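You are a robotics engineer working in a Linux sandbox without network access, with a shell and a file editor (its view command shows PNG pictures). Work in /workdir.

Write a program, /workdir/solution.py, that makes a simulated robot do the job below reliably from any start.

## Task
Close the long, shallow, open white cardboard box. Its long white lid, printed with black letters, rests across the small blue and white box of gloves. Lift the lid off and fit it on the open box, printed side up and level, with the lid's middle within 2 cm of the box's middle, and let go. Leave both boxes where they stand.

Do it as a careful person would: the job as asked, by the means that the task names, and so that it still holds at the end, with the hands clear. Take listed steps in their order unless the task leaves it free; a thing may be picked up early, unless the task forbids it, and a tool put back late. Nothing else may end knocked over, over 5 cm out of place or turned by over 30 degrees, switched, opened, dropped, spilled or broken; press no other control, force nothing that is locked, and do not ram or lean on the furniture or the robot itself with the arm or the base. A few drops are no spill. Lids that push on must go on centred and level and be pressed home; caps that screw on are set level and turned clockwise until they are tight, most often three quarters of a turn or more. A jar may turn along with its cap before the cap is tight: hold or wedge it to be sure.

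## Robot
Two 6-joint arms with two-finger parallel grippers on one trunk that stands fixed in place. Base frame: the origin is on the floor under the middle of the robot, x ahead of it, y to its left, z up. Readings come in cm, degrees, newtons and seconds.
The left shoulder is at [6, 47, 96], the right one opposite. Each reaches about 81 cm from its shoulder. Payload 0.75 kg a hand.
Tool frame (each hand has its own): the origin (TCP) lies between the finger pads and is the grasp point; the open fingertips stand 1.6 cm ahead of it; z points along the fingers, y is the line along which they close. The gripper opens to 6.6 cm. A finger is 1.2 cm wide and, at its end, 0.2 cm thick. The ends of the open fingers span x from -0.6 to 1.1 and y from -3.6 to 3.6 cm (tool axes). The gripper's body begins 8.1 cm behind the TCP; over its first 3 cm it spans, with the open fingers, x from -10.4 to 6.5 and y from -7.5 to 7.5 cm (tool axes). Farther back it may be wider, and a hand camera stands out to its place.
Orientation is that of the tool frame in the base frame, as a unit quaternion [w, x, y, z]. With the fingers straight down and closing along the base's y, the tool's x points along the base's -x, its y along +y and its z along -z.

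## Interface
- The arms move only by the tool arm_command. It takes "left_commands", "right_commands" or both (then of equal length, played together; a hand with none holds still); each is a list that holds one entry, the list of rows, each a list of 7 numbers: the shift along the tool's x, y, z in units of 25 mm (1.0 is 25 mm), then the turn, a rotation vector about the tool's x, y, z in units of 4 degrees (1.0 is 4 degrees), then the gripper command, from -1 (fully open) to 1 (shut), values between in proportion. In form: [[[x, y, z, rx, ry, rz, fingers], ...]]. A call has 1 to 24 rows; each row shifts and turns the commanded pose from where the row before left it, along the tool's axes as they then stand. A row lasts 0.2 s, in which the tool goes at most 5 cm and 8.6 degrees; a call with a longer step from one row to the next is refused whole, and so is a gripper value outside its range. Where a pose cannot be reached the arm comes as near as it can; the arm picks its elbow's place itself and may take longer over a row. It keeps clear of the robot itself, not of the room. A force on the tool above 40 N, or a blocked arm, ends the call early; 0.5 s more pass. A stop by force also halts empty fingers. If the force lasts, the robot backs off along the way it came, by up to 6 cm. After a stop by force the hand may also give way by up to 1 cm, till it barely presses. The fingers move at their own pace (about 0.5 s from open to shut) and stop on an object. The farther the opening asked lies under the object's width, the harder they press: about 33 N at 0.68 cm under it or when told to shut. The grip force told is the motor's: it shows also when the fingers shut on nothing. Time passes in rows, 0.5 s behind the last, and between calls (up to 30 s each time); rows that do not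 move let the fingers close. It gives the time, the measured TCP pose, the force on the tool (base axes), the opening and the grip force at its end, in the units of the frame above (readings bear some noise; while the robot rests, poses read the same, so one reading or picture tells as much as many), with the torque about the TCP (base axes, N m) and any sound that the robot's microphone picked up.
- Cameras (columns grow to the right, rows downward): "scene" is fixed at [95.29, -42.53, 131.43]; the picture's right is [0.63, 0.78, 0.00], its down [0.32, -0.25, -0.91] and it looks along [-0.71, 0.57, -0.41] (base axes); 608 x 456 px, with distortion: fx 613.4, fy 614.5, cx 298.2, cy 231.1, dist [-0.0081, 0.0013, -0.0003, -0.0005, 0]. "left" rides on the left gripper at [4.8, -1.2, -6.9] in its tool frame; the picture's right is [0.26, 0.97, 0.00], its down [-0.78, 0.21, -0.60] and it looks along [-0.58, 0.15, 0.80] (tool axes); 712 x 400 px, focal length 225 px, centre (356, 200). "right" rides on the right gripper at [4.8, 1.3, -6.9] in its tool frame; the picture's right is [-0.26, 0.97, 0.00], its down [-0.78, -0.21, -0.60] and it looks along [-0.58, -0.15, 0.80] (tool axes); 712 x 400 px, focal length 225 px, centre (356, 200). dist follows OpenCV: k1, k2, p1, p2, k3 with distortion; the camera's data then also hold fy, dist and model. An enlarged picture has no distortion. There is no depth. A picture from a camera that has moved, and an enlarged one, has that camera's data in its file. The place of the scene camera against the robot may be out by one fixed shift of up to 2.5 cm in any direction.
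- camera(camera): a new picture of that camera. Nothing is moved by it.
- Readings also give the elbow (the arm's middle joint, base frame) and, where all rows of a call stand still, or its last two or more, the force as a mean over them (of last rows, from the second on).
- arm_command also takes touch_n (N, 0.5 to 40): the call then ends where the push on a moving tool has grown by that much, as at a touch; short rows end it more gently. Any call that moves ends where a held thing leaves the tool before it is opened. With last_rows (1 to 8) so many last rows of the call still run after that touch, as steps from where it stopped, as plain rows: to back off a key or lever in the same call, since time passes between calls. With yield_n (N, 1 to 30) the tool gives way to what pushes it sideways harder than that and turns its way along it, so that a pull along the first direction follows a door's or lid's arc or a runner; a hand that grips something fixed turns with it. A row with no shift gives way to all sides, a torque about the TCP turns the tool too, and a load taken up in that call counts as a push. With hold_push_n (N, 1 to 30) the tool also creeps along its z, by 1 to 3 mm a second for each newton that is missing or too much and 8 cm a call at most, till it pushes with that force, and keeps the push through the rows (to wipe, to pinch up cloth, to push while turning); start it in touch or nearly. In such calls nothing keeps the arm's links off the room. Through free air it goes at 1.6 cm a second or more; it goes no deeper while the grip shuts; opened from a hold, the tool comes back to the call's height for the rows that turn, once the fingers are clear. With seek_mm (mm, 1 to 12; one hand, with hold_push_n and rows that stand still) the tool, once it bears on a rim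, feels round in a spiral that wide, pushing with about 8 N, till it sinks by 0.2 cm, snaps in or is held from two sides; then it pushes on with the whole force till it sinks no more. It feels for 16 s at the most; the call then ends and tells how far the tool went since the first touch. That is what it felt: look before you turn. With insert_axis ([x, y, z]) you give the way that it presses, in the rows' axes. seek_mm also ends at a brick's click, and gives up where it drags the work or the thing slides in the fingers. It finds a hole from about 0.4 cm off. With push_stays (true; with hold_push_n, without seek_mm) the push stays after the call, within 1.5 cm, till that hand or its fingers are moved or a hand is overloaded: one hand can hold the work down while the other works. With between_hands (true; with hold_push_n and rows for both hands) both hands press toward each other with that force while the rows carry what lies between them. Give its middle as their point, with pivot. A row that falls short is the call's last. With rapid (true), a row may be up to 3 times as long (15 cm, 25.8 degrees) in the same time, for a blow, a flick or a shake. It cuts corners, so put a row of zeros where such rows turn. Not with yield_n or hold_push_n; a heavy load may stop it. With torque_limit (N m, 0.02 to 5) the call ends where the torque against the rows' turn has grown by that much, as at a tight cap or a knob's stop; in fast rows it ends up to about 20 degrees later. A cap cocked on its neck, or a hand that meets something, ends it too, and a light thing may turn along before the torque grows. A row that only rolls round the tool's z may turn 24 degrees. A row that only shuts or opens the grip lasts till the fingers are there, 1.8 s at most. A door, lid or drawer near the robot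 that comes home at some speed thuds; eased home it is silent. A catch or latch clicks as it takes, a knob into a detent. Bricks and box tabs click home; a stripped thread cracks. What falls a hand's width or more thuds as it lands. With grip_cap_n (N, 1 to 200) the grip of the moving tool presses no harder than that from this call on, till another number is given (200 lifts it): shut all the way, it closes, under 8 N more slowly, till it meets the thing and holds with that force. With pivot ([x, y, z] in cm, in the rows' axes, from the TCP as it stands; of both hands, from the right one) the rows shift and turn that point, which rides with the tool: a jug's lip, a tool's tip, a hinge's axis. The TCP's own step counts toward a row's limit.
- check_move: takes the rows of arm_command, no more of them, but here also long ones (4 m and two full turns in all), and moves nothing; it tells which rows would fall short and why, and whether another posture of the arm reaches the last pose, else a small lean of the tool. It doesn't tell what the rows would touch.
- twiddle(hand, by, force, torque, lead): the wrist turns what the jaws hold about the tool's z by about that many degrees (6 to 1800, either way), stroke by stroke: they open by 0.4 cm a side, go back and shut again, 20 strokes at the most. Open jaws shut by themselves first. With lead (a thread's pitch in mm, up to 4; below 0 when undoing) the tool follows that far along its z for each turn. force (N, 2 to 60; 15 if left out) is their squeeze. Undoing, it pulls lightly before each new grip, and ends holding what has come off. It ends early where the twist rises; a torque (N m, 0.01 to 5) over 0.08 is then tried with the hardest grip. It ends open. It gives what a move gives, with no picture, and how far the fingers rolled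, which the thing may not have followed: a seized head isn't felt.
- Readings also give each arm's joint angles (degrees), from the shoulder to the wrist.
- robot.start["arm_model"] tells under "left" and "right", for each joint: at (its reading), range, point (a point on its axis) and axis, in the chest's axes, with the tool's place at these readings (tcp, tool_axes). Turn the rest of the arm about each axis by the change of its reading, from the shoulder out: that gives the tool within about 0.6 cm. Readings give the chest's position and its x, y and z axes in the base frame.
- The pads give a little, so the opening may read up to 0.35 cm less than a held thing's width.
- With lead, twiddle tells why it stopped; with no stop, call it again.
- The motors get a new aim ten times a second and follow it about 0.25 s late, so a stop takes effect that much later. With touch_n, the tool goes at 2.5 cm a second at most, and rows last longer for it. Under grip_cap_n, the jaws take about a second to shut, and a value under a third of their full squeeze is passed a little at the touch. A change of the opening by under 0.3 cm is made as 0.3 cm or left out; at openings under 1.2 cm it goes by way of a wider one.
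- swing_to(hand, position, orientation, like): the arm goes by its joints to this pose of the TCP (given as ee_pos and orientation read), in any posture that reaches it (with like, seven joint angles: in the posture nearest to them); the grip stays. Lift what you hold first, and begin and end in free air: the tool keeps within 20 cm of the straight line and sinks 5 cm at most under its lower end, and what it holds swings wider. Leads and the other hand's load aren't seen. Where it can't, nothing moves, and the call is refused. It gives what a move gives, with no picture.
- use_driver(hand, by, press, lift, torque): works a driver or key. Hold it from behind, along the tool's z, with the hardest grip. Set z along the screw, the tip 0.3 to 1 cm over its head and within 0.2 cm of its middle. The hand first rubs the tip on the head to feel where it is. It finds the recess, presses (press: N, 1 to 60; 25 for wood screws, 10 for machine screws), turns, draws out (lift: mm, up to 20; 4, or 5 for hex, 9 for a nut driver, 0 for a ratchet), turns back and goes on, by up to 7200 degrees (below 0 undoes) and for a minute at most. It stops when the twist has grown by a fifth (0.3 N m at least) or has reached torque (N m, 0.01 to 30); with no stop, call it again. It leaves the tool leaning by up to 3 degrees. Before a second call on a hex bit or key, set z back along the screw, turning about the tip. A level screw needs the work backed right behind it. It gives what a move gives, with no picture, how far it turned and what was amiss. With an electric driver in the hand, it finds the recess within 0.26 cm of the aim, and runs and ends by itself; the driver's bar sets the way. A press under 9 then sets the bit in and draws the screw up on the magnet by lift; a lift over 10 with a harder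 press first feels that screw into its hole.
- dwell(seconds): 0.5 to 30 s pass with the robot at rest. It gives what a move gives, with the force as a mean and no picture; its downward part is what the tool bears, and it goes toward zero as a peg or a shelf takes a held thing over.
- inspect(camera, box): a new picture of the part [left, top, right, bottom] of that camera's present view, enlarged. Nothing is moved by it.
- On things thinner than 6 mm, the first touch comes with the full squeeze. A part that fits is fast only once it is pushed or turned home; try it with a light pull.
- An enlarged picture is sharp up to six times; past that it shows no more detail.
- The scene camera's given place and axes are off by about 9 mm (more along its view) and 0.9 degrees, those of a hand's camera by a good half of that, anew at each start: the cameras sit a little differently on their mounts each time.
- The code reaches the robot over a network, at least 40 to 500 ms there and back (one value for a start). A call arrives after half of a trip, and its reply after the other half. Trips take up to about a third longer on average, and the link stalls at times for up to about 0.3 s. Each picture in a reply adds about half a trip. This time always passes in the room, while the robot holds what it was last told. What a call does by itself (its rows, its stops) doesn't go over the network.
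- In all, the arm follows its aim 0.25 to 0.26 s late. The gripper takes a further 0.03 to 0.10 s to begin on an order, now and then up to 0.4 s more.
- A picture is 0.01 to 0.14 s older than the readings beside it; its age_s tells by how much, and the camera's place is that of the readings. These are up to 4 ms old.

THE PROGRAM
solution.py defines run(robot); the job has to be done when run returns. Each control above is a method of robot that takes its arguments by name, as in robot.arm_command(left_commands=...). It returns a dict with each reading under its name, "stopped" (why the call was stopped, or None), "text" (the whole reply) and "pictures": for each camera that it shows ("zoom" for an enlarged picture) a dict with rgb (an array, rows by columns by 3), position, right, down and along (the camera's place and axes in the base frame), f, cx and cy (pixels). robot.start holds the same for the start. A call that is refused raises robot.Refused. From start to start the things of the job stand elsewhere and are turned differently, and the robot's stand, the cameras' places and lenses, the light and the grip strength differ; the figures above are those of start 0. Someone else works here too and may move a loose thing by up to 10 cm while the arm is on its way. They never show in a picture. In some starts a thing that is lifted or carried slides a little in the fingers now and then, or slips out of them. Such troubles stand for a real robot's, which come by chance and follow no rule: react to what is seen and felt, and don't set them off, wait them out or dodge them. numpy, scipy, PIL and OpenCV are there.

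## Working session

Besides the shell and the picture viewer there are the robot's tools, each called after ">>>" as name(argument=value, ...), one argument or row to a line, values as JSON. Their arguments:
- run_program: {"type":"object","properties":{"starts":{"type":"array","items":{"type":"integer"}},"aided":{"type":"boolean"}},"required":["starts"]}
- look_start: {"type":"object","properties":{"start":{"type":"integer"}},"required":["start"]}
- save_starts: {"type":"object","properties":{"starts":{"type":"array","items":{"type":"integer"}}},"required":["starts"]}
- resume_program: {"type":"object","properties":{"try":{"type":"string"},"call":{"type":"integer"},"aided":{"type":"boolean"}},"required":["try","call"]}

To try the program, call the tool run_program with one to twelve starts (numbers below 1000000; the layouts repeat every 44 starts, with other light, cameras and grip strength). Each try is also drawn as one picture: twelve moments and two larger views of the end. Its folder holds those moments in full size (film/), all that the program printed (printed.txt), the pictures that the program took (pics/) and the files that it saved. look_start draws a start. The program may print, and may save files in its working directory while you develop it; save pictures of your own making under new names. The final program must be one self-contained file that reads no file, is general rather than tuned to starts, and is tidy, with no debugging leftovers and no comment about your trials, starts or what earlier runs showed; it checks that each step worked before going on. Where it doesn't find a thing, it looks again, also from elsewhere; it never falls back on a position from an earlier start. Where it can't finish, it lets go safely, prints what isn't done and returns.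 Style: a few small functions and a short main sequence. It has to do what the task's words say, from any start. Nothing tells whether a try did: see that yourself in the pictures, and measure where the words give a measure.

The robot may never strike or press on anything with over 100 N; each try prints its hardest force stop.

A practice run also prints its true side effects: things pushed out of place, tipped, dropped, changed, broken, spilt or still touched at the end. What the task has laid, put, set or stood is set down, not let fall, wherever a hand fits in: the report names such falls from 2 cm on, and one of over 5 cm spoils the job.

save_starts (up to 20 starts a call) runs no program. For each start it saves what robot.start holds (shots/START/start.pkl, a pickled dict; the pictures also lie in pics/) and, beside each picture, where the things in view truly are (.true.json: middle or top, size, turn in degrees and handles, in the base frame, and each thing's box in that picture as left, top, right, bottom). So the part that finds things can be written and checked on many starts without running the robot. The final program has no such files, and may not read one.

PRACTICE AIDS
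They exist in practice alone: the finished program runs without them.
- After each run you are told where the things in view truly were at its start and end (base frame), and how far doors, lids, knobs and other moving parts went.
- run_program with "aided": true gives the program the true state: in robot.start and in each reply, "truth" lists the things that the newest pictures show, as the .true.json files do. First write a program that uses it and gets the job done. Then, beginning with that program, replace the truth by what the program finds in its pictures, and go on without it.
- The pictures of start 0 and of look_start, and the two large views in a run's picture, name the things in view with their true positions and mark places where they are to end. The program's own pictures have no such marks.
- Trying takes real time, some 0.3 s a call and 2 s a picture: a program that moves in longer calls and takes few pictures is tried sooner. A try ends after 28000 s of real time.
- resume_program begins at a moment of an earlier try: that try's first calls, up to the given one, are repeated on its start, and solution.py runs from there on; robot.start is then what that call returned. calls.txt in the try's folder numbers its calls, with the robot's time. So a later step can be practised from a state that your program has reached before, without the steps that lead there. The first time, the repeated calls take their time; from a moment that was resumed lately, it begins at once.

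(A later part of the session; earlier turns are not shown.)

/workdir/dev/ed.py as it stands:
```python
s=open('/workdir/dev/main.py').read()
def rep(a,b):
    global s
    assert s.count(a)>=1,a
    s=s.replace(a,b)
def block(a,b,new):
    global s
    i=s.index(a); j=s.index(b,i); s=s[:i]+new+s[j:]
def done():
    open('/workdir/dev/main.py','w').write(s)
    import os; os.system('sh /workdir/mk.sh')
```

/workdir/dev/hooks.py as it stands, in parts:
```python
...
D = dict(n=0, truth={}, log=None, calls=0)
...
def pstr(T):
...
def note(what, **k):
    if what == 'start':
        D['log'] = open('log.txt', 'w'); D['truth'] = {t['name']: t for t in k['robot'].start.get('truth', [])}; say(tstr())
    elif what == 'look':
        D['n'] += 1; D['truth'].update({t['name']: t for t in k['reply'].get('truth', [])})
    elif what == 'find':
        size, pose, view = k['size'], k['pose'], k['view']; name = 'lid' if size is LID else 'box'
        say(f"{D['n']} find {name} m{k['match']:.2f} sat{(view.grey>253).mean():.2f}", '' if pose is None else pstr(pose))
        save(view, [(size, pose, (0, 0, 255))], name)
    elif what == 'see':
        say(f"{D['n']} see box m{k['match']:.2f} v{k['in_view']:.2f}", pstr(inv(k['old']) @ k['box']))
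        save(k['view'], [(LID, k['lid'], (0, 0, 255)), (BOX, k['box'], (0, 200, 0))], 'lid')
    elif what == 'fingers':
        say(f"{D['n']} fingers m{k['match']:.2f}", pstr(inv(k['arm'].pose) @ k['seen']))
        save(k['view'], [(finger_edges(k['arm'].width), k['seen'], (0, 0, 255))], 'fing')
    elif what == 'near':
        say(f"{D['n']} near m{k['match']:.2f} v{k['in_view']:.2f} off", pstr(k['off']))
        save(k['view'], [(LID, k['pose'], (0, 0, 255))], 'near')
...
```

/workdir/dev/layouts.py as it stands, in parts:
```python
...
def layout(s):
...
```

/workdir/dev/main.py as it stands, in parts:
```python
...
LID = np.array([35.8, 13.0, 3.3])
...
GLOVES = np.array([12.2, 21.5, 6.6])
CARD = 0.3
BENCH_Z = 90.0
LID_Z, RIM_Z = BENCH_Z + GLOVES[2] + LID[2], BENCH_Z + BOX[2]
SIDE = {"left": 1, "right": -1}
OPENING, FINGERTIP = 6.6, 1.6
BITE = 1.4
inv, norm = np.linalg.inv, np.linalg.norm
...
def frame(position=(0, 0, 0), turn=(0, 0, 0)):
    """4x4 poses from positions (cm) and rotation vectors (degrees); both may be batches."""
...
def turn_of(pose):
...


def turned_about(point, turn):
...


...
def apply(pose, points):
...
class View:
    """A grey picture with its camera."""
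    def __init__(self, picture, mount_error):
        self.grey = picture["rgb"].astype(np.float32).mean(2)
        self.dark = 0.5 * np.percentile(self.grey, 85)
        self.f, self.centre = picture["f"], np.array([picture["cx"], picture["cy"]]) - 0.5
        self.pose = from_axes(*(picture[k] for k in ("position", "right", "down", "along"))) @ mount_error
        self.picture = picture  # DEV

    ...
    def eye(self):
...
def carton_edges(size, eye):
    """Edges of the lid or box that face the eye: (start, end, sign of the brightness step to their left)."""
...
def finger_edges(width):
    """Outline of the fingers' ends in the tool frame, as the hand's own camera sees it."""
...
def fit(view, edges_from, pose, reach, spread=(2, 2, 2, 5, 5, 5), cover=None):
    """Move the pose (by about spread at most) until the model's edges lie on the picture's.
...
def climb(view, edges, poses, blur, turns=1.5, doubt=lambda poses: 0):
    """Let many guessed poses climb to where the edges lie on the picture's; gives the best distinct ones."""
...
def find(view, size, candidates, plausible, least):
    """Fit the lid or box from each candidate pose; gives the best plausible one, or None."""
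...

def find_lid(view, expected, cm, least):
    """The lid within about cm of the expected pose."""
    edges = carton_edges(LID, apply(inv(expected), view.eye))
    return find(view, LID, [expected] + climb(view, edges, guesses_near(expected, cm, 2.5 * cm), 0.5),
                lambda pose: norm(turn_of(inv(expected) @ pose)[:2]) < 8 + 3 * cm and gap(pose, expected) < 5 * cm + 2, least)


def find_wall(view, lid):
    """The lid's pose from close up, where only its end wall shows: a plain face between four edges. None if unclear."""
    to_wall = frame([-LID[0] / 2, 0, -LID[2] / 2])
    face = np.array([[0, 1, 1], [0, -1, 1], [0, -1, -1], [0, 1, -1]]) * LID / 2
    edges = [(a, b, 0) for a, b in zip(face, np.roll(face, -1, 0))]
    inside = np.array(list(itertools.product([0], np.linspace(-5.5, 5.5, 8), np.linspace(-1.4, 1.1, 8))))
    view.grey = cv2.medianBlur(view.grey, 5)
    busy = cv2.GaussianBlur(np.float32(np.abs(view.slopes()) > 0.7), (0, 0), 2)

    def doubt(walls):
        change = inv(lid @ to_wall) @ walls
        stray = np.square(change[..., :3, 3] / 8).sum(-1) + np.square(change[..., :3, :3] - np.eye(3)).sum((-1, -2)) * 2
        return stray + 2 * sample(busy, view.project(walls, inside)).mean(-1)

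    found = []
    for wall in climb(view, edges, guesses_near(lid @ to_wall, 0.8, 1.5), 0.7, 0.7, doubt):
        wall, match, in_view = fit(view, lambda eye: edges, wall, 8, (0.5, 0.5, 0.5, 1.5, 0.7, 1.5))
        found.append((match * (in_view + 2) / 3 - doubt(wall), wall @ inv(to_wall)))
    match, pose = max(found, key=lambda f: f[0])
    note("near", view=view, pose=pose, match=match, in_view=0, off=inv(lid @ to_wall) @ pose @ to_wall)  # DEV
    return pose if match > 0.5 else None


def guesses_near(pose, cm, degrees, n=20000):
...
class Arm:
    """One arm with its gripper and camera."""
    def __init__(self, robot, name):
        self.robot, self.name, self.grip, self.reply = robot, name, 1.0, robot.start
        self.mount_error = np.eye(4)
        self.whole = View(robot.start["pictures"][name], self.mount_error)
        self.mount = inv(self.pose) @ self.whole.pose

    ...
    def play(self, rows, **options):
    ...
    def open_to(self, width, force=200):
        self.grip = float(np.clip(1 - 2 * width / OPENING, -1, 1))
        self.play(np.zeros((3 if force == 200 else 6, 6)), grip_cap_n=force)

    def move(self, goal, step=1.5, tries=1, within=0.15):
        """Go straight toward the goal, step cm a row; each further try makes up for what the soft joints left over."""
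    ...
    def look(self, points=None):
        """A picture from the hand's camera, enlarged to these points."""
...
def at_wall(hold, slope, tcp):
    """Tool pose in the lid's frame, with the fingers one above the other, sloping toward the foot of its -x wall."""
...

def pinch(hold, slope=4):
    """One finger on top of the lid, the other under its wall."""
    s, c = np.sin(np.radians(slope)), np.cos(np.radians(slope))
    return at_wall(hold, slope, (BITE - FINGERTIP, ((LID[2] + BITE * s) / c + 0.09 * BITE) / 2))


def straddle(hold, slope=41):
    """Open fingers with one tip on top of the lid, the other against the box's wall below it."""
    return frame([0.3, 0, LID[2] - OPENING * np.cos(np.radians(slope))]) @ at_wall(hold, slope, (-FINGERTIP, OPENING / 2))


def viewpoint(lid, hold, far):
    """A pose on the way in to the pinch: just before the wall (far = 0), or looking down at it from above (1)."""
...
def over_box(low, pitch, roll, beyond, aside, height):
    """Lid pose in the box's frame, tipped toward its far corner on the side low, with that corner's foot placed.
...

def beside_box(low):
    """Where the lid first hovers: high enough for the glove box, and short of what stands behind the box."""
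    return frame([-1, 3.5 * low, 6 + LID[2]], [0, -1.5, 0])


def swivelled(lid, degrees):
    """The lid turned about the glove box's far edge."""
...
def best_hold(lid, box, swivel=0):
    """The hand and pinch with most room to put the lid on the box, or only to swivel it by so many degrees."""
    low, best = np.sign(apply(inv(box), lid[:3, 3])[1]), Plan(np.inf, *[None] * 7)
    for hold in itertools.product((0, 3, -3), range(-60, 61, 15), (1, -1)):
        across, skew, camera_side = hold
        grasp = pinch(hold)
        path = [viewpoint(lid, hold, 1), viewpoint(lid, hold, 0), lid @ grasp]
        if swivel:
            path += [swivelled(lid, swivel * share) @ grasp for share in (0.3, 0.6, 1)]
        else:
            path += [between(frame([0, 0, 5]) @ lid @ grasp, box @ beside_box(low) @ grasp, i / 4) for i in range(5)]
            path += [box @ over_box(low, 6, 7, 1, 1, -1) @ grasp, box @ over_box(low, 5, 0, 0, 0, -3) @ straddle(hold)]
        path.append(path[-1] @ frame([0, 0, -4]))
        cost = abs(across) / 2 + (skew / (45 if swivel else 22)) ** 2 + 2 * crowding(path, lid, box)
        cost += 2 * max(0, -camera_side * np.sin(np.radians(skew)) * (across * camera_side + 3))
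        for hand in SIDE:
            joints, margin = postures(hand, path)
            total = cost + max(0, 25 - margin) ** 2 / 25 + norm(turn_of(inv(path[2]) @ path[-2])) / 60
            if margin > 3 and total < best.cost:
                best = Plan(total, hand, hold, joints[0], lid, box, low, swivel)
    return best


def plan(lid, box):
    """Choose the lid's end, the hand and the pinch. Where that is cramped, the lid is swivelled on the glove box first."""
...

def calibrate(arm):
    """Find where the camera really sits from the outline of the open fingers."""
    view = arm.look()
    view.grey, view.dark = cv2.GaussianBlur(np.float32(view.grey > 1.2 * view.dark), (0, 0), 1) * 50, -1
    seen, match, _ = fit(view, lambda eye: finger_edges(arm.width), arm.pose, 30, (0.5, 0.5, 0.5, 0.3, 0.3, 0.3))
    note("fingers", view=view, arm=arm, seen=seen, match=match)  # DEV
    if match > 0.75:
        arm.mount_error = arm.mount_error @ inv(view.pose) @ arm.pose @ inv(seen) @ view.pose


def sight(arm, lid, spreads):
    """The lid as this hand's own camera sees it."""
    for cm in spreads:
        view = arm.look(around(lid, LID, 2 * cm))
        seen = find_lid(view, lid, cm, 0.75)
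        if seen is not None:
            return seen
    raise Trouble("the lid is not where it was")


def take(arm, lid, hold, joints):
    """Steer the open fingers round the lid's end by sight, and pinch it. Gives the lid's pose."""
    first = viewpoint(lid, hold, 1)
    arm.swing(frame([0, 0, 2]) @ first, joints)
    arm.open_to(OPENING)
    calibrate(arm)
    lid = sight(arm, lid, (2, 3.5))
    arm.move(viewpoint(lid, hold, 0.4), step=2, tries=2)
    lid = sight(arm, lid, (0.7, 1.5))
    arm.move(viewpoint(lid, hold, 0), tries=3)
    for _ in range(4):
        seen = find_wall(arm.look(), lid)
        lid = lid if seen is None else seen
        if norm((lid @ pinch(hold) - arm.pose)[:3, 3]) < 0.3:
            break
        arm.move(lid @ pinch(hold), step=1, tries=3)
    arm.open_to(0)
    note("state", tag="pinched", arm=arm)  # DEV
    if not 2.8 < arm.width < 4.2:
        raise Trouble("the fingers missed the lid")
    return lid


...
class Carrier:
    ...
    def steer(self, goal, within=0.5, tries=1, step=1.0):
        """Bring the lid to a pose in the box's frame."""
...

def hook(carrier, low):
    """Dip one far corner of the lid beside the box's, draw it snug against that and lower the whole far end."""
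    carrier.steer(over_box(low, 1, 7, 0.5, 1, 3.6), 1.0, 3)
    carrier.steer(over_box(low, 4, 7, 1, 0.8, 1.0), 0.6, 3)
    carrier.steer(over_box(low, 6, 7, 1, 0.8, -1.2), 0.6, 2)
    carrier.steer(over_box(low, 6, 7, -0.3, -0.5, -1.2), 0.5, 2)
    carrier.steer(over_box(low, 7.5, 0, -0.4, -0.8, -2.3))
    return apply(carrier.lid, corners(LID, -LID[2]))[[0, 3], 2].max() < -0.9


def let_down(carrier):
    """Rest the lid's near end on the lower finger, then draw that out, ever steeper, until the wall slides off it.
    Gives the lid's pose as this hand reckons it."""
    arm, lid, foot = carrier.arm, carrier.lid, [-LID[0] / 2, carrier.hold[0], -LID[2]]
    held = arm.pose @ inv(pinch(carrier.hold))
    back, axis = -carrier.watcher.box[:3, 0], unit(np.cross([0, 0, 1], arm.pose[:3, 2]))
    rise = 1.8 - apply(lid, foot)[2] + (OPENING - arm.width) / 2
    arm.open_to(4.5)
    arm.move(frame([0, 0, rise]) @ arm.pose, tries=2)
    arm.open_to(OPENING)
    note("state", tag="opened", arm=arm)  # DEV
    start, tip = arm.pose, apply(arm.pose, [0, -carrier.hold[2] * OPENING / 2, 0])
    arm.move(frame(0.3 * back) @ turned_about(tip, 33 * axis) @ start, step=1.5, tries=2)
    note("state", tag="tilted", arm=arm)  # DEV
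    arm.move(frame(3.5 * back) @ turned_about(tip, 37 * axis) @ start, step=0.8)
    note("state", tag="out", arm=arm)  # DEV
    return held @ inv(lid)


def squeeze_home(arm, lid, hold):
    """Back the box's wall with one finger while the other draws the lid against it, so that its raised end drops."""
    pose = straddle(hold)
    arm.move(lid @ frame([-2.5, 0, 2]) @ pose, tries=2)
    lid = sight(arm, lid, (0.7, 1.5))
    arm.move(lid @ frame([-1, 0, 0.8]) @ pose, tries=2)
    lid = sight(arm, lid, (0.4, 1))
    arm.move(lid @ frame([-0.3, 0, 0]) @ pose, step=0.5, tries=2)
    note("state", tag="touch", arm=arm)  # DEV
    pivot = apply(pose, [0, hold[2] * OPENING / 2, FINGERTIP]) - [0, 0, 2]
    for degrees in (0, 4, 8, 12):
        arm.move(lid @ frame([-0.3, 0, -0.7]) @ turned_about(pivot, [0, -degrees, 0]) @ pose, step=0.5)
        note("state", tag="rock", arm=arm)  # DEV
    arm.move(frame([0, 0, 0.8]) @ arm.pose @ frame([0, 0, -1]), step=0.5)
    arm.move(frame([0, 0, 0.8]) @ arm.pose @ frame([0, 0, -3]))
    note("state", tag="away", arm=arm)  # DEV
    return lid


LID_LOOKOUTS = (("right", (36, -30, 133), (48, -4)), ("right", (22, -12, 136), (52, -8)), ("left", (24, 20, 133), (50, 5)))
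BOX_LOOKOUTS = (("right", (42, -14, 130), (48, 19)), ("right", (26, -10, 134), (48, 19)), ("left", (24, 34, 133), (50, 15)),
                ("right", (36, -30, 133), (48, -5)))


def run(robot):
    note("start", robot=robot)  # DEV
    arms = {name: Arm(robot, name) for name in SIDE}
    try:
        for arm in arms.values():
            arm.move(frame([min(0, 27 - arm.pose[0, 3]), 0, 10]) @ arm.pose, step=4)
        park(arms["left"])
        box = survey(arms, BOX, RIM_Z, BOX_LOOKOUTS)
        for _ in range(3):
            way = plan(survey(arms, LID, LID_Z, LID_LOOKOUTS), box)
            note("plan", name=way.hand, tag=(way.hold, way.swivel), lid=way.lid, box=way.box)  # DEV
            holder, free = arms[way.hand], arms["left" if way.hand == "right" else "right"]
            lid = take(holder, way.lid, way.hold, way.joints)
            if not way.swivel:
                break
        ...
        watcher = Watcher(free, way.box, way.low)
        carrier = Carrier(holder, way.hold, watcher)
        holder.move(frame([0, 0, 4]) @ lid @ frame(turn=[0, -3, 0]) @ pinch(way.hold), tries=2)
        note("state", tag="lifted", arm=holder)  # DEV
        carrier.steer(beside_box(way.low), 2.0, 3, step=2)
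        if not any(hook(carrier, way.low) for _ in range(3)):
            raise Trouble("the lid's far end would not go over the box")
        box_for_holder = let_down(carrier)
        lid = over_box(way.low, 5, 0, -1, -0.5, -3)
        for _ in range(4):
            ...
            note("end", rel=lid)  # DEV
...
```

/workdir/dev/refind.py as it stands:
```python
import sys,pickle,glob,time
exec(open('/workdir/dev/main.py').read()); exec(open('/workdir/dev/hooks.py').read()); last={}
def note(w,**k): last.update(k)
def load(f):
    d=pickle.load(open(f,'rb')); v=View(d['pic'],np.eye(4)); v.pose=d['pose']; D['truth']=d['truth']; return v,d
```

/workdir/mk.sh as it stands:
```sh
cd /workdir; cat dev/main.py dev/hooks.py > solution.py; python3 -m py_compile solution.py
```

View /tmp/a.png

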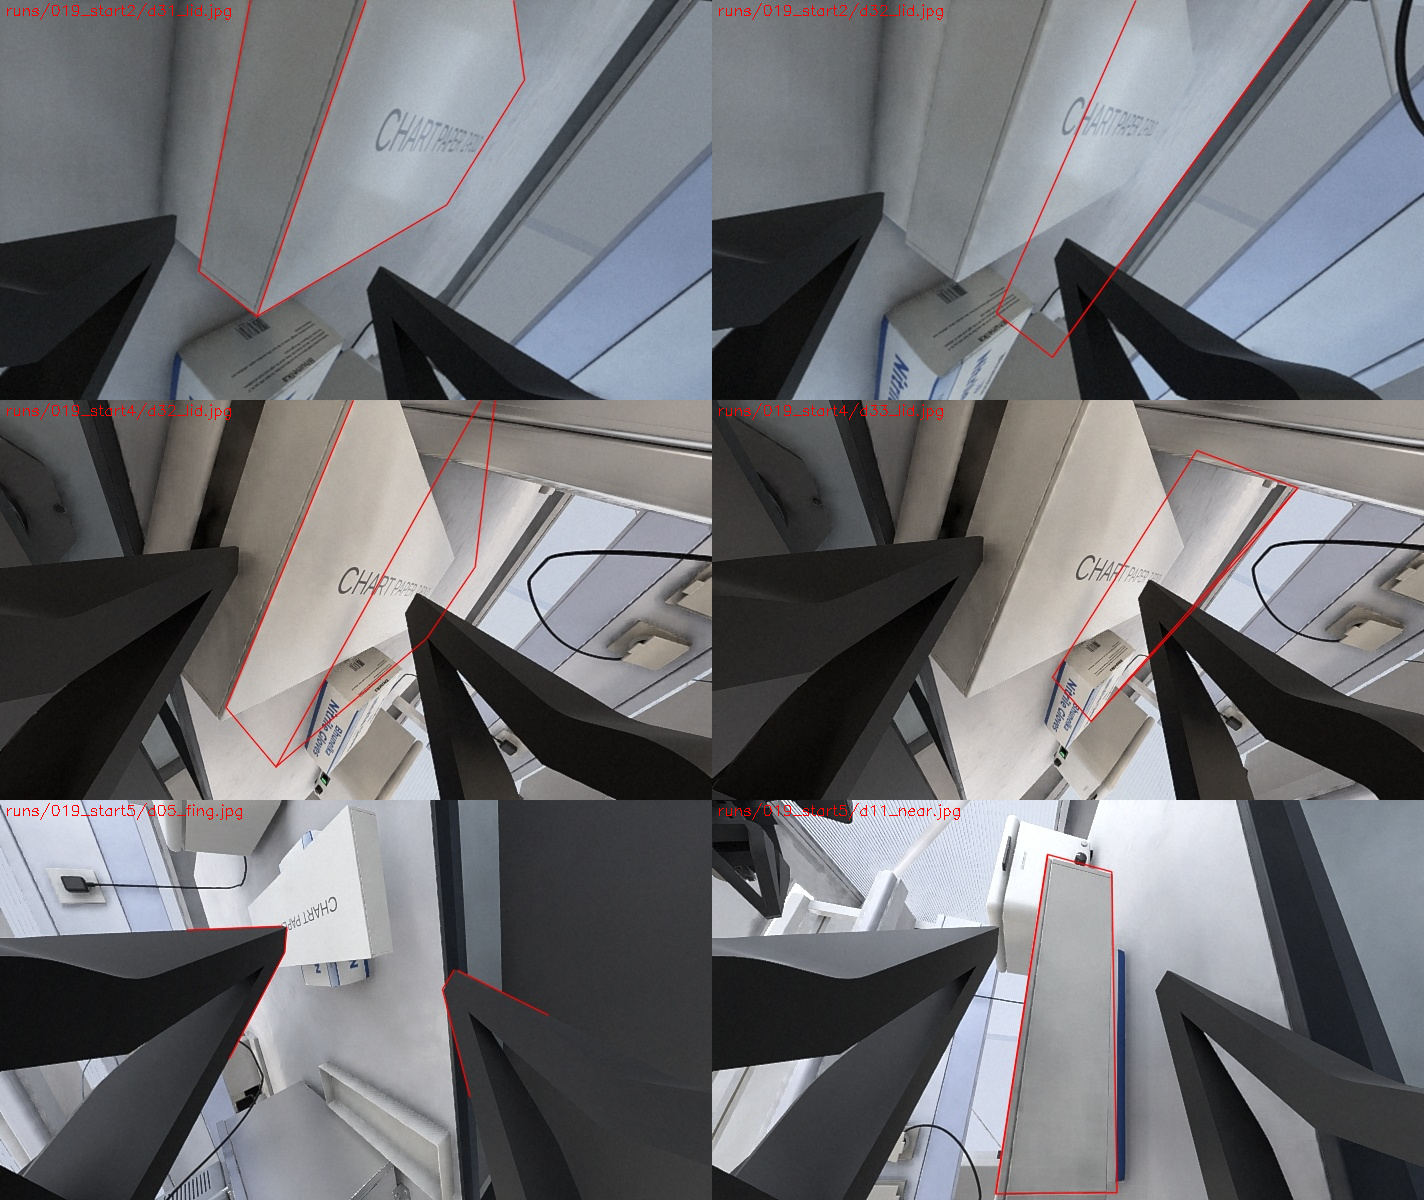

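```bash
cd /workdir; python3 - <<'E'
import pickle,glob,numpy as np,cv2
# grey of fingers (fixed regions of the open-finger picture) relative to p85
for f in sorted(glob.glob('runs/01[789]*/d*_near.pkl'))[::3]+sorted(glob.glob('runs/019*/d*_fing.pkl')):
    d=pickle.load(open(f,'rb')); g=d['pic']['rgb'].mean(2); p=np.percentile(g,85)
    left='left' in str(d['pic'].get('camera','')) 
    h=np.histogram(g/p,np.arange(0,0.81,0.08))[0]/g.size*100
    print(f[5:],int(p),h.round(0))
d=pickle.load(open('runs/019_start4/d32_lid.pkl','rb')); g=d['pic']['rgb'].mean(2); p=np.percentile(g,85); print(p,g[60,290]/p,g[150,260]/p,g[250,225]/p,g[30,180]/p,g[190,100]/p)
E
grep -h fingers runs/01[789]*/log.txt
```

```text
017_start0/d08_near.pkl 188 [ 0.  6. 15. 13.  7.  1.  1.  3.  7.  4.]
017_start1/d08_near.pkl 192 [ 0.  5. 11. 17.  2.  3.  2.  2.  5.  6.]
017_start13/d09_near.pkl 196 [ 0.  6. 12. 13.  2.  0.  1.  1.  4. 14.]
018_start0/d08_near.pkl 187 [ 0.  6. 15. 13.  6.  1.  1.  3.  7.  4.]
018_start1/d09_near.pkl 187 [ 0.  3.  6. 12.  2.  2.  3.  2.  4. 12.]
018_start13/d16_near.pkl 241 [ 1. 11.  4.  4.  6.  3.  4.  4.  8. 18.]
018_start2/d08_near.pkl 151 [ 0.  6. 14. 11.  6.  3.  2.  3.  3.  5.]
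018_start2/d16_near.pkl 176 [ 1. 12.  5.  4.  3.  3.  2.  3. 12. 17.]
019_start1/d08_near.pkl 198 [ 0.  5. 12. 16.  3.  3.  3.  2.  5.  6.]
019_start2/d09_near.pkl 160 [ 0.  5. 12.  8.  5.  3.  1.  2.  4.  7.]
019_start3/d08_near.pkl 203 [ 1. 10. 13. 13.  5.  4.  3.  2.  4.  5.]
019_start3/d11_near.pkl 195 [ 0.  9. 11. 13.  4.  3.  2.  2.  5.  6.]
019_start4/d15_near.pkl 183 [ 4. 10.  5.  9.  3.  2.  3.  6.  9. 13.]
019_start4/d18_near.pkl 173 [ 1. 11.  8.  6.  3.  2.  4.  7. 14. 14.]
019_start5/d10_near.pkl 206 [ 1. 11. 11. 14.  1.  1.  2.  8. 15.  6.]
019_start0/d05_fing.pkl 195 [ 0.  9.  7. 13. 10.  3.  5.  9.  6.  8.]
019_start1/d05_fing.pkl 178 [ 0.  7.  4. 18. 10.  1.  2.  9.  6.  8.]
019_start2/d05_fing.pkl 198 [ 0.  6.  6. 20. 11.  6.  6.  3.  2.  5.]
019_start2/d12_fing.pkl 163 [ 3. 13.  6.  8.  8.  7.  2.  6.  2.  5.]
019_start3/d05_fing.pkl 187 [ 0.  8. 18. 11.  3.  4.  9.  3.  5.  7.]
019_start4/d05_fing.pkl 155 [ 0.  8.  6. 18. 13.  1.  2.  4.  3.  5.]
019_start4/d12_fing.pkl 178 [ 5. 11. 12. 10.  2.  3.  4.  3.  9. 12.]
019_start5/d05_fing.pkl 186 [ 0.  9.  5. 29.  8.  2.  1.  3.  3.  7.]
188.33333333333334 0.6743362831858407 0.5946902654867257 0.504424778761062 0.49734513274336284 0.1398230088495575
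5 fingers m0.92 [-0.43  0.04  0.66] ypr 0.6 -0.1 -0.3
5 fingers m0.96 [ 0.02 -0.28 -0.69] ypr 0.3 0.0 -0.2
5 fingers m0.84 [-0.12  0.01  0.74] ypr -0.3 -0.0 0.1
12 fingers m0.78 [ 0.45 -0.08 -0.2 ] ypr 0.3 0.1 -0.2
5 fingers m0.90 [-0.41  0.09  0.66] ypr 0.6 -0.1 -0.3
5 fingers m0.96 [ 0.01 -0.29 -0.67] ypr 0.3 0.0 -0.1
5 fingers m0.84 [-0.11  0.04  0.75] ypr -0.4 -0.0 0.2
12 fingers m0.78 [ 0.47 -0.08 -0.18] ypr 0.2 0.1 -0.1
5 fingers m0.81 [-0.66  0.58  0.43] ypr 0.5 -0.2 -0.7
12 fingers m0.97 [ 0.17 -0.29 -0.03] ypr -0.1 -0.1 -0.0
5 fingers m0.90 [-0.44  0.05  0.64] ypr 0.6 -0.0 -0.3
5 fingers m0.96 [ 0.02 -0.28 -0.68] ypr 0.2 0.0 -0.1
5 fingers m0.84 [-0.63  0.56  0.41] ypr 0.5 -0.2 -0.7
12 fingers m0.95 [ 0.14 -0.28 -0.02] ypr -0.0 -0.0 0.1
5 fingers m0.96 [0.36 0.12 0.09] ypr -0.2 -0.0 0.0
5 fingers m0.95 [ 0.28 -0.14 -0.54] ypr 0.7 0.1 -0.4
12 fingers m0.91 [-0.05 -0.03  0.02] ypr -0.1 0.1 0.1
5 fingers m0.63 [ 0.72  0.45 -0.6 ] ypr 0.1 -0.1 -0.2
```

```bash
cd /workdir; python3 - <<'E'
exec(open('/workdir/dev/ed.py').read())
rep("self.dark = 0.5 *","self.dark = 0.42 *")
block('def calibrate(','def sight(','''def calibrate(arm, view):
    """Find where the camera really sits from the outline of the open fingers; the clearest outline so far counts."""
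    view.grey, view.dark = cv2.GaussianBlur(np.float32(view.grey > 1.25 * view.dark), (0, 0), 1) * 50, -1
    seen, match, _ = fit(view, lambda eye: finger_edges(arm.width), arm.pose, 30, (0.5, 0.5, 0.5, 0.3, 0.3, 0.3))
    note("fingers", view=view, arm=arm, seen=seen, match=match)  # DEV
    if match > arm.mount_match:
        arm.mount_error, arm.mount_match = arm.mount_error @ inv(view.pose) @ arm.pose @ inv(seen) @ view.pose, match


''')
rep("        self.mount_error = np.eye(4)\n","        self.mount_error, self.mount_match = np.eye(4), 0.7\n")
done()
E
cat > /tmp/tc.py <<'E'
exec(open('/workdir/dev/refind.py').read())
class R: pass
for s in range(32):
    r=R(); r.start=pickle.load(open(f'/workdir/shots/{s}/start.pkl','rb')); o=[]
    for n in SIDE:
        a=Arm(r,n); calibrate(a,View(r.start['pictures'][n],np.eye(4))); o.append(f"{last['match']:.2f} {(inv(a.pose)@last['seen'])[:3,3]}")
    print(s,*o)
E
python3 /tmp/tc.py
```

```text
0 0.98 [-0.26 -0.02  0.76] 0.97 [-0.23 -0.03 -0.07]
1 0.98 [-0.   -0.26 -0.64] 0.96 [ 0.1  -0.59  0.14]
2 0.97 [-0.43  0.51  0.42] 0.74 [-0.07  0.17 -0.58]
3 0.98 [ 0.38 -0.38 -0.51] 0.56 [0.38 0.14 0.08]
4 0.98 [ 0.21 -0.2  -0.52] 0.97 [0.56 0.27 0.02]
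5 0.85 [ 0.84  0.5  -0.57] 0.96 [-0.07 -0.4  -0.38]
6 0.96 [0.24 0.4  0.05] 0.96 [ 0.09  0.5  -0.7 ]
7 0.97 [ 0.36 -0.15  0.32] 0.97 [ 0.3   0.11 -0.35]
8 0.98 [ 0.39 -0.19 -0.06] 0.89 [ 0.89  0.39 -0.33]
9 0.97 [-0.22  0.01  0.56] 0.92 [-0.57  0.31  0.35]
10 0.96 [0.15 0.13 0.45] 0.95 [ 0.22 -0.   -0.26]
11 0.97 [-0.86 -0.21  1.28] 0.98 [0.99 0.42 0.12]
12 0.97 [ 0.53  0.17 -0.61] 0.97 [0.4  0.16 0.27]
13 0.96 [ 0.48 -0.17 -0.25] 0.56 [-0.08  0.08  0.72]
14 0.97 [-0.4  -0.03 -0.64] 0.97 [ 0.15 -0.46  0.16]
15 0.96 [0.24 0.18 0.02] 0.96 [ 0.25  0.12 -0.16]
16 0.41 [ 0.2  -0.27  1.63] 0.97 [ 1.2  -0.09 -0.86]
17 0.98 [ 0.15  0.21 -0.04] 0.98 [-0.22 -0.24  0.18]
18 0.98 [-0.54 -0.2   0.2 ] 0.82 [-0.5  -0.15  0.89]
19 0.98 [ 0.15 -0.34 -0.15] 0.98 [ 0.09 -0.05 -0.09]
20 0.96 [-0.2   0.01  0.7 ] 0.93 [ 0.23  0.28 -0.69]
21 0.97 [-0.29  0.08  0.68] 0.97 [ 0.93  0.54 -0.24]
22 0.98 [ 0.11 -0.09 -0.18] 0.96 [-0.1  -0.06 -0.16]
23 0.98 [ 0.64 -0.04 -0.12] 0.88 [-0.28 -0.13  0.4 ]
24 0.95 [-0.17  0.26  0.29] 0.98 [ 0.26 -0.08  0.21]
25 0.97 [ 0.3  -0.16 -0.37] 0.92 [-0.18 -0.05 -0.52]
26 0.98 [-0.72  0.06  0.4 ] 0.96 [-0.44  0.11  0.46]
27 0.98 [-0.38  0.14  0.6 ] 0.97 [-0.56 -0.16  0.87]
28 0.98 [ 0.52  0.06 -0.12] 0.97 [-0.18 -0.29  0.06]
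29 0.97 [-0.16 -0.17  0.11] 0.97 [-0.    0.32  0.43]
30 0.93 [-1.11  0.36  0.87] 0.98 [-0.03 -0.28  0.94]
31 0.98 [ 0.21  0.2  -0.51] 0.97 [ 0.66 -0.14 -0.14]
```

```bash
cd /workdir; python3 - <<'E'
exec(open('/workdir/dev/ed.py').read())
block('def find_lid(','def find_wall(','''def find_lid(view, expected, cm, least):
    """The lid within about cm of the expected pose."""
    def plausible(pose):
        change = inv(expected) @ pose
        return norm(turn_of(change)[:2]) < 7 + 3 * cm and norm(apply(change, NEAR_END) - NEAR_END) < 3 * cm

    guesses = guesses_near(expected @ frame(NEAR_END), cm, 2.5 * cm) @ frame(-NEAR_END)
    candidates = climb(view, carton_edges(LID, apply(inv(expected), view.eye)), guesses, 0.5)
    note("expect", pose=expected)  # DEV
    return find(view, LID, [expected] + candidates, plausible, least)


''')
rep("CARD = 0.3\n","CARD = 0.3\nNEAR_END = LID * [-0.5, 0, -0.5]\n")
rep("to_wall = frame([-LID[0] / 2, 0, -LID[2] / 2])","to_wall = frame(NEAR_END)")
block('def pinch(','def straddle(','''def pinch(hold, slope=4):
    """One finger on top of the lid, the other under its wall."""
    s, c, bite = np.sin(np.radians(slope)), np.cos(np.radians(slope)), BITE / np.cos(np.radians(hold[1])) ** 0.7
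    return at_wall(hold, slope, (bite - FINGERTIP, ((LID[2] + bite * s) / c + 0.09 * bite) / 2))


''')
rep("def straddle(hold, slope=41):","def straddle(hold, slope=38):")
rep("return frame([0.3, 0, LID[2] - OPENING","return frame([0, 0, LID[2] - OPENING")
rep('''    calibrate(arm)
    lid = sight(arm, lid, (2, 3.5))
    arm.move(viewpoint(lid, hold, 0.4), step=2, tries=2)
''','''    calibrate(arm, arm.look())
    lid = sight(arm, lid, (2, 3.5))
    arm.move(viewpoint(lid, hold, 0.4), step=2, tries=2)
''')
rep('''    arm.move(viewpoint(lid, hold, 0), tries=3)
''','''    arm.move(viewpoint(lid, hold, 0), tries=3)
    if arm.mount_match < 0.85:
        calibrate(arm, arm.look())
''')
rep('''        for arm in arms.values():
''','''        for arm in arms.values():
            calibrate(arm, View(robot.start["pictures"][arm.name], arm.mount_error))
''')
block('def hook(','    return apply(carrier.lid','''def hook(carrier, low):
    """Dip one far corner of the lid beside the box's, draw it snug against that and lower the whole far end."""
    carrier.steer(over_box(low, 1, 10, 0.5, 1, 3.6), 1.0, 3)
    carrier.steer(over_box(low, 4, 10, 1, 0.8, 1.0), 0.7, 3)
    carrier.steer(over_box(low, 6, 10, 1, 0.8, -1.1), 0.7, 2)
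    carrier.steer(over_box(low, 6, 10, -0.2, -0.4, -1.1), 0.5, 2)
    carrier.steer(over_box(low, 7.5, 0, -0.3, -0.8, -2.1))
''')
rep("box @ over_box(low, 6, 7, 1, 1, -1) @ grasp, box @ over_box(low, 5, 0, 0, 0, -3) @ straddle(hold)]",
    "box @ over_box(low, 6, 10, 1, 1, -1) @ grasp, viewpoint(box @ AJAR, hold, 0.7), box @ AJAR @ straddle(hold)]")
rep("def beside_box(","AJAR = over_box(1, 5, 0, 0, 0.4, -3) @ frame([0, -0.4, 0])\n\n\ndef beside_box(")
rep("lid = over_box(way.low, 5, 0, -1, -0.5, -3)","lid = AJAR")
rep("33 * axis","31 * axis"); rep("37 * axis","35 * axis")
block('def squeeze_home(','LID_LOOKOUTS','''def squeeze_home(arm, lid, hold):
    """Back the box's wall with one finger while the other draws the lid against it, so that its raised end drops."""
    pose = straddle(hold)
    arm.move(viewpoint(lid, hold, 0.7), step=2, tries=2)
    lid = sight(arm, lid, (0.7, 1.2, 2))
    arm.move(lid @ frame([-2, 0, 1.5]) @ pose, tries=2)
    seen = find_lid(arm.look(), lid, 0.4, 0.7)
    lid = lid if seen is None else seen
    arm.move(lid @ frame([-0.1, 0, 0.7]) @ pose, step=0.7, tries=2)
    note("state", tag="before", arm=arm)  # DEV
    arm.move(lid @ frame([-0.1, 0, -0.4]) @ pose, step=0.5)
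    note("state", tag="touch", arm=arm)  # DEV
    arm.open_to(5.0, force=8)
    note("state", tag="closed", arm=arm)  # DEV
    for degrees in (5, 10, 15):
        if arm.width > 5.4:
            arm.move(lid @ frame([0, 0, -0.4]) @ turned_about(apply(pose, [0, 0, FINGERTIP]), [0, -degrees, 0]) @ pose, step=0.5)
            note("state", tag="rock", arm=arm)  # DEV
    arm.open_to(OPENING)
    note("state", tag="open", arm=arm)  # DEV
    arm.move(frame([0, 0, 0.5]) @ arm.pose @ frame([0, 0, -4]), step=1)
    note("state", tag="away", arm=arm)  # DEV
    return lid


''')
rep("self.play(np.zeros((3 if force == 200 else 6, 6)), grip_cap_n=force)","self.play(np.zeros((3, 6)), grip_cap_n=force)")
done()
h=open('dev/hooks.py').read()
h=h.replace("""'' if pose is None else pstr(pose))""","""'' if pose is None else pstr(pose), '' if pose is None or D.get('exp') is None else f"off {apply(inv(D['exp'])@pose,NEAR_END)-NEAR_END}"); D['exp'] = None""")
h=h.replace("    elif what == 'see':","    elif what == 'expect':\n        D['exp'] = k['pose']\n    elif what == 'see':")
open('dev/hooks.py','w').write(h)
E
sh mk.sh; cat > dev/tplan.py <<'E'
exec(open('/workdir/dev/refind.py').read()); exec(open('/workdir/dev/layouts.py').read())
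import multiprocessing as mp
def job(s):
    l,b,y,bath=layout(s); lid=frame([*l,LID_Z]); box=frame([*b,RIM_Z],[0,0,y]); t=time.time(); o=f'{s} {l} {b} {y:.0f}:'
    for k in range(3):
        w=plan(lid,box); o+=f' {w.hand} {w.hold} sw{w.swivel} end{w.lid[0,0]:.0f} c{w.cost:.1f} |'
        if not w.swivel: break
        lid=swivelled(w.lid,w.swivel)
    return o+f' {time.time()-t:.0f}s'
for o in mp.Pool(2).map(job,range(32)): print(o)
E
OMP_NUM_THREADS=1 python3 dev/tplan.py
```

```text
0 [54.  -5.1] [44.8 19.5] 10: left (0, -15, -1) sw0 end1 c1.7 | 0s
1 [ 49. -12.] [45.3 19.5] 13: right (0, 30, 1) sw0 end1 c2.5 | 0s
2 [54. -9.] [65.2 16.2] -5: right (0, 30, 1) sw-20 end1 c6.3 | left (-3, 0, 1) sw0 end1 c2.2 | 2s
3 [ 44.3 -13. ] [52.2 20. ] 28: right (-3, 0, -1) sw0 end1 c2.3 | 0s
4 [44.  -7.9] [39.  19.4] -22: left (0, -30, -1) sw-20 end1 c10.0 | left (0, 30, 1) sw0 end1 c5.9 | 2s
5 [ 41. -18.] [40.1 21.8] -1: left (0, -60, -1) sw-35 end1 c7.2 | left (0, 15, 1) sw0 end1 c1.5 | 2s
6 [ 49.  -13.7] [44.  12.2] 21: right (0, 0, -1) sw0 end1 c0.7 | 0s
7 [59.2 -3. ] [51.9 26.8] 6: left (0, 0, -1) sw0 end1 c0.8 | 0s
8 [49.  -9.8] [44.2 17.5] 8: left (0, -30, -1) sw0 end1 c2.5 | 0s
9 [ 50.6 -13. ] [54.6 21.8] -31: left (0, -45, -1) sw-35 end1 c10.4 | left (0, 45, 1) sw0 end1 c5.4 | 2s
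10 [ 49.  -16.3] [50.3 14.6] -26: right (0, 15, -1) sw-35 end1 c6.5 | left (0, 15, 1) sw0 end1 c1.1 | 2s
11 [ 62.3 -13. ] [49.6 11.2] 1: right (0, 15, 1) sw0 end1 c1.9 | 0s
12 [51.4 -8. ] [38.6 23.7] -6: right (0, 30, 1) sw-20 end1 c8.5 | left (0, 15, 1) sw0 end1 c4.4 | 2s
13 [49.  -7.2] [50.  17.5] -21: right (0, 30, 1) sw-20 end1 c5.2 | left (0, 15, 1) sw0 end1 c1.1 | 2s
14 [39.1 -8. ] [41.3 24.8] -10: left (0, -45, -1) sw-20 end1 c7.4 | left (0, 30, 1) sw0 end1 c3.0 | 2s
15 [ 42.1 -18. ] [53.6  6. ] -18: right (3, 15, -1) sw-35 end1 c6.8 | left (0, 15, 1) sw0 end1 c1.2 | 2s
16 [49.  -4.5] [46.9 22.5] -12: right (0, 30, 1) sw-20 end1 c5.2 | left (0, 15, 1) sw0 end1 c1.1 | 2s
17 [54.8 -8. ] [64.1 12.4] 6: right (-3, 30, 1) sw0 end1 c5.8 | 0s
18 [ 49.  -20.8] [46.  15.5] 80: right (0, -30, -1) sw20 end1 c13.0 | right (0, -60, -1) sw0 end1 c8.6 | 2s
19 [ 63.2 -18. ] [57.3 10.2] -22: right (0, 30, 1) sw-35 end1 c8.1 | left (-3, 15, 1) sw0 end1 c3.4 | 2s
20 [49.  -1.2] [56.5 22.1] -8: left (0, -15, -1) sw-20 end1 c6.1 | left (-3, 0, 1) sw0 end1 c2.2 | 2s
21 [ 49.  -10.3] [60.9 16.4] 11: left (-3, -30, -1) sw0 end1 c4.4 | 0s
22 [ 56.9 -13. ] [47.2 14. ] -26: right (0, 0, -1) sw-20 end1 c5.3 | left (0, 15, 1) sw0 end1 c1.4 | 2s
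23 [49.  -8.4] [53.6 18.7] -5: left (0, -15, -1) sw0 end1 c4.6 | 0s
24 [54.  -4.8] [49.9 24.4] 13: left (0, -15, -1) sw0 end1 c1.1 | 0s
25 [44.   0.4] [35.8 31.3] -16: left (0, -30, -1) sw-20 end1 c21.3 | left (0, 45, 1) sw0 end1 c17.2 | 2s
26 [39.2 -8. ] [43.3 19.5] -15: left (0, -45, -1) sw-20 end1 c5.4 | left (0, 0, 1) sw0 end1 c1.1 | 2s
27 [54.  -1.8] [49.8 17.6] -2: left (0, -15, -1) sw0 end1 c1.1 | 0s
28 [ 64.9 -18. ] [62.7 13.4] -28: right (0, 30, 1) sw-35 end1 c11.2 | left (-3, 15, 1) sw0 end1 c6.5 | 2s
29 [54.  -9.7] [58.6 16.2] 2: right (0, 30, 1) sw-20 end1 c5.3 | left (0, 15, 1) sw0 end1 c1.2 | 2s
30 [ 34.3 -13. ] [39.5 24.3] 5: left (0, -60, -1) sw-20 end1 c6.5 | left (0, 0, 1) sw0 end1 c1.8 | 2s
31 [44.   6.5] [54.4 31.3] 2: left (0, 0, 1) sw0 end1 c0.8 | 0s
```

>>> run_program(
  starts=[0,2,3,4,5,6,7,8],
  aided=true,
)

```text
start 0: the program ran to its end; ended at 85 s after 89 calls; force stops 0; side effects: shelf cover lid is still touched; picture: runs/020_start0/film.png
truly, at the start (base frame, cm): chart paper box lid middle [54.0, -5.1, 98.2], turned 0.0 degrees; chart paper box middle [44.8, 19.5, 91.6], turned -170.0 degrees; box of nitrile gloves middle [54.0, -5.1, 93.3], turned -90.0 degrees; steel bath lid middle [56.5, 56.0, 120.7], turned -90.0 degrees
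truly, at the end (base frame, cm): chart paper box lid middle [44.7, 19.3, 96.2], turned 12.0 degrees; chart paper box middle [44.4, 19.7, 91.6], turned -169.0 degrees; box of nitrile gloves middle [54.0, -5.1, 93.3], turned -90.0 degrees
truly, parts that move: centrifuge lid turns from 0 (shut) to 100 (open) degrees: -0 at the start, -0 to -0 on the way, -0 at the end; centrifuge speed knob turns from 0 (shut) to 270 (open) degrees: 0 at the start, 0 to 0 on the way, 0 at the end
Not done: the lid's far end would not go over the box

start 2: the program ran to its end; ended at 141 s after 109 calls; force stops 0; side effects: none; picture: runs/020_start2/film.png
truly, at the start (base frame, cm): chart paper box lid middle [54.0, -9.0, 98.2], turned 0.0 degrees; chart paper box middle [65.2, 16.2, 91.6], turned -5.0 degrees; box of nitrile gloves middle [54.0, -9.0, 93.3], turned -90.0 degrees; centrifuge speed knob middle [58.1, -36.0, 93.2], turned to 0.0 degrees (shut 0.0, open 270.0)
truly, at the end (base frame, cm): chart paper box lid middle [65.1, 16.6, 91.9], turned -3.0 degrees; chart paper box middle [65.0, 16.5, 91.6], turned -3.0 degrees; box of nitrile gloves middle [54.0, -9.0, 93.3], turned -90.0 degrees; centrifuge lid middle [72.9, -33.0, 107.6], turned to -0.0 degrees (shut 0.0, open 100.0); centrifuge speed knob middle [58.1, -36.0, 93.2], turned to 0.0 degrees (shut 0.0, open 270.0); centrifuge middle [73.2, -33.0, 98.0], turned -90.0 degrees
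truly, parts that move: centrifuge speed knob turns from 0 (shut) to 270 (open) degrees: 0 at the start, 0 to 0 on the way, 0 at the end; centrifuge lid turns from 0 (shut) to 100 (open) degrees: -0 at the start, -0 to -0 on the way, -0 at the end; centrifuge power button slides from 0 (shut) to 2 (open) mm: -0 at the start, -0 to -0 on the way, -0 at the end

start 3: the program ran to its end; ended at 108 s after 102 calls; force stops 0; side effects: shelf cover lid is still touched; shelf cover lid does not stay where it was left; picture: runs/020_start3/film.png
truly, at the start (base frame, cm): chart paper box lid middle [44.3, -13.0, 98.2], turned 0.0 degrees; chart paper box middle [52.2, 20.0, 91.6], turned 28.0 degrees; box of nitrile gloves middle [44.3, -13.0, 93.3], turned -90.0 degrees; centrifuge lid middle [67.9, -48.0, 107.6], turned to -0.0 degrees (shut 0.0, open 100.0); centrifuge middle [68.2, -48.0, 98.0], turned -90.0 degrees
truly, at the end (base frame, cm): chart paper box lid middle [52.2, 20.0, 97.0], turned 30.0 degrees; chart paper box middle [48.5, 19.5, 91.6], turned 34.0 degrees; box of nitrile gloves middle [44.3, -13.0, 93.3], turned -90.0 degrees; warming bath return hose middle [62.3, 43.0, 128.3]; steel bath lid middle [51.5, 56.0, 120.7], turned -90.0 degrees
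truly, parts that move: centrifuge lid turns from 0 (shut) to 100 (open) degrees: -0 at the start, -0 to -0 on the way, -0 at the end
Not done: the lid's far end would not go over the box

start 4: the program ran to its end; ended at 156 s after 120 calls; force stops 0; side effects: none; picture: runs/020_start4/film.png
truly, at the start (base frame, cm): chart paper box lid middle [44.0, -7.9, 98.2], turned 0.0 degrees; chart paper box middle [39.0, 19.4, 91.6], turned -22.0 degrees; centrifuge power button middle [48.7, -61.4, 92.6], slid to -0.0 (shut 0.0, open 0.2); centrifuge lid middle [62.9, -53.0, 107.6], turned to -0.0 degrees (shut 0.0, open 100.0); centrifuge middle [63.2, -53.0, 98.0], turned -90.0 degrees; box of nitrile gloves middle [44.0, -7.9, 93.3], turned -90.0 degrees; steel bath lid middle [46.5, 51.0, 120.7], turned -90.0 degrees; warming bath return hose middle [57.3, 38.0, 128.3]
truly, at the end (base frame, cm): chart paper box lid middle [39.9, 19.9, 91.9], turned -19.0 degrees; chart paper box middle [39.8, 19.9, 91.6], turned -19.0 degrees; box of nitrile gloves middle [44.0, -7.9, 93.3], turned -90.0 degrees; steel bath lid middle [46.5, 51.0, 120.7], turned -90.0 degrees
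truly, parts that move: centrifuge power button slides from 0 (shut) to 2 (open) mm: -0 at the start, -0 to -0 on the way, -0 at the end; centrifuge lid turns from 0 (shut) to 100 (open) degrees: -0 at the start, -0 to -0 on the way, -0 at the end; centrifuge speed knob turns from 0 (shut) to 270 (open) degrees: 0 at the start, 0 to 0 on the way, 0 at the end

start 5: the program ran to its end; ended at 49 s after 36 calls; force stops 1, the hardest at 40 N; side effects: shelf cover lid was dragged, not carried; picture: runs/020_start5/film.png
truly, at the start (base frame, cm): chart paper box lid middle [41.0, -18.0, 98.2], turned 0.0 degrees; chart paper box middle [40.1, 21.8, 91.6], turned 179.0 degrees; centrifuge lid middle [62.9, -53.0, 107.6], turned to -0.0 degrees (shut 0.0, open 100.0); centrifuge middle [63.2, -53.0, 98.0], turned -90.0 degrees; steel bath lid middle [46.5, 51.0, 120.7], turned -90.0 degrees; box of nitrile gloves middle [41.0, -18.0, 93.3], turned -90.0 degrees
truly, at the end (base frame, cm): chart paper box lid middle [42.2, -13.9, 98.2], turned -33.0 degrees; chart paper box middle [40.1, 21.8, 91.6], turned 179.0 degrees; steel bath lid middle [46.5, 51.0, 120.7], turned -90.0 degrees; box of nitrile gloves middle [41.0, -18.0, 93.3], turned -90.0 degrees; centrifuge lid middle [62.9, -53.0, 107.6], turned to -0.0 degrees (shut 0.0, open 100.0); warming bath cord middle [79.2, 16.7, 114.8]; centrifuge middle [63.2, -53.0, 98.0], turned -90.0 degrees
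truly, parts that move: centrifuge lid turns from 0 (shut) to 100 (open) degrees: -0 at the start, -0 to -0 on the way, -0 at the end; centrifuge speed knob turns from 0 (shut) to 270 (open) degrees: 0 at the start, 0 to 0 on the way, 0 at the end
Not done: stopped (left hand): the force on the tool passed its limit at 40 N (the readings are from after the stop); the commanded pose is now the measured one

start 6: the program ran to its end; ended at 130 s after 94 calls; force stops 0; side effects: none; picture: runs/020_start6/film.png
truly, at the start (base frame, cm): chart paper box lid middle [49.0, -13.7, 98.2], turned 0.0 degrees; chart paper box middle [44.0, 12.2, 91.6], turned -159.0 degrees; centrifuge power button middle [53.7, -66.4, 92.6], slid to -0.0 (shut 0.0, open 0.2); centrifuge speed knob middle [53.0, -61.0, 93.2], turned to 0.0 degrees (shut 0.0, open 270.0); box of nitrile gloves middle [49.0, -13.7, 93.3], turned -90.0 degrees; centrifuge lid middle [67.9, -58.0, 107.6], turned to -0.0 degrees (shut 0.0, open 100.0); centrifuge middle [68.2, -58.0, 98.0], turned -90.0 degrees
truly, at the end (base frame, cm): chart paper box lid middle [41.4, 11.4, 91.9], turned 22.0 degrees; chart paper box middle [41.3, 11.5, 91.6], turned -158.0 degrees; steel bath lid middle [51.5, 46.0, 120.7], turned -90.0 degrees; warming bath return hose middle [62.3, 33.0, 128.3]; box of nitrile gloves middle [49.0, -13.7, 93.3], turned -90.0 degrees
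truly, parts that move: centrifuge power button slides from 0 (shut) to 2 (open) mm: -0 at the start, -0 to -0 on the way, -0 at the end; centrifuge speed knob turns from 0 (shut) to 270 (open) degrees: 0 at the start, 0 to 0 on the way, 0 at the end; centrifuge lid turns from 0 (shut) to 100 (open) degrees: -0 at the start, -0 to -0 on the way, -0 at the end

start 7: the program ran to its end; ended at 130 s after 86 calls; force stops 0; side effects: none; picture: runs/020_start7/film.png
truly, at the start (base frame, cm): chart paper box lid middle [59.2, -3.0, 98.2], turned 0.0 degrees; chart paper box middle [51.9, 26.8, 91.6], turned 6.0 degrees; box of nitrile gloves middle [59.2, -3.0, 93.3], turned -90.0 degrees; centrifuge lid middle [67.9, -38.0, 107.6], turned to -0.0 degrees (shut 0.0, open 100.0); centrifuge middle [68.2, -38.0, 98.0], turned -90.0 degrees
truly, at the end (base frame, cm): chart paper box lid middle [51.9, 26.9, 91.9], turned 8.0 degrees; chart paper box middle [51.8, 26.9, 91.6], turned 8.0 degrees; box of nitrile gloves middle [59.2, -3.0, 93.3], turned -90.0 degrees
truly, parts that move: centrifuge lid turns from 0 (shut) to 100 (open) degrees: -0 at the start, -0 to -0 on the way, -0 at the end

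start 8: the program ran to its end; ended at 94 s after 95 calls; force stops 0; side effects: shelf cover lid is still touched; picture: runs/020_start8/film.png
truly, at the start (base frame, cm): chart paper box lid middle [49.0, -9.8, 98.2], turned 0.0 degrees; chart paper box middle [44.2, 17.5, 91.6], turned 8.0 degrees; centrifuge power button middle [53.7, -56.4, 92.6], slid to -0.0 (shut 0.0, open 0.2); centrifuge speed knob middle [53.0, -51.0, 93.2], turned to 0.0 degrees (shut 0.0, open 270.0); box of nitrile gloves middle [49.0, -9.8, 93.3], turned -90.0 degrees; centrifuge lid middle [67.9, -48.0, 107.6], turned to -0.0 degrees (shut 0.0, open 100.0); centrifuge middle [68.2, -48.0, 98.0], turned -90.0 degrees
truly, at the end (base frame, cm): chart paper box lid middle [44.0, 17.1, 96.2], turned 10.0 degrees; chart paper box middle [43.7, 17.8, 91.6], turned 10.0 degrees; box of nitrile gloves middle [49.0, -9.8, 93.3], turned -90.0 degrees
truly, parts that move: centrifuge power button slides from 0 (shut) to 2 (open) mm: -0 at the start, -0 to -0 on the way, -0 at the end; centrifuge speed knob turns from 0 (shut) to 270 (open) degrees: 0 at the start, 0 to 0 on the way, 0 at the end; centrifuge lid turns from 0 (shut) to 100 (open) degrees: -0 at the start, -0 to -0 on the way, -0 at the end
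Not done: the lid's far end would not go over the box
```

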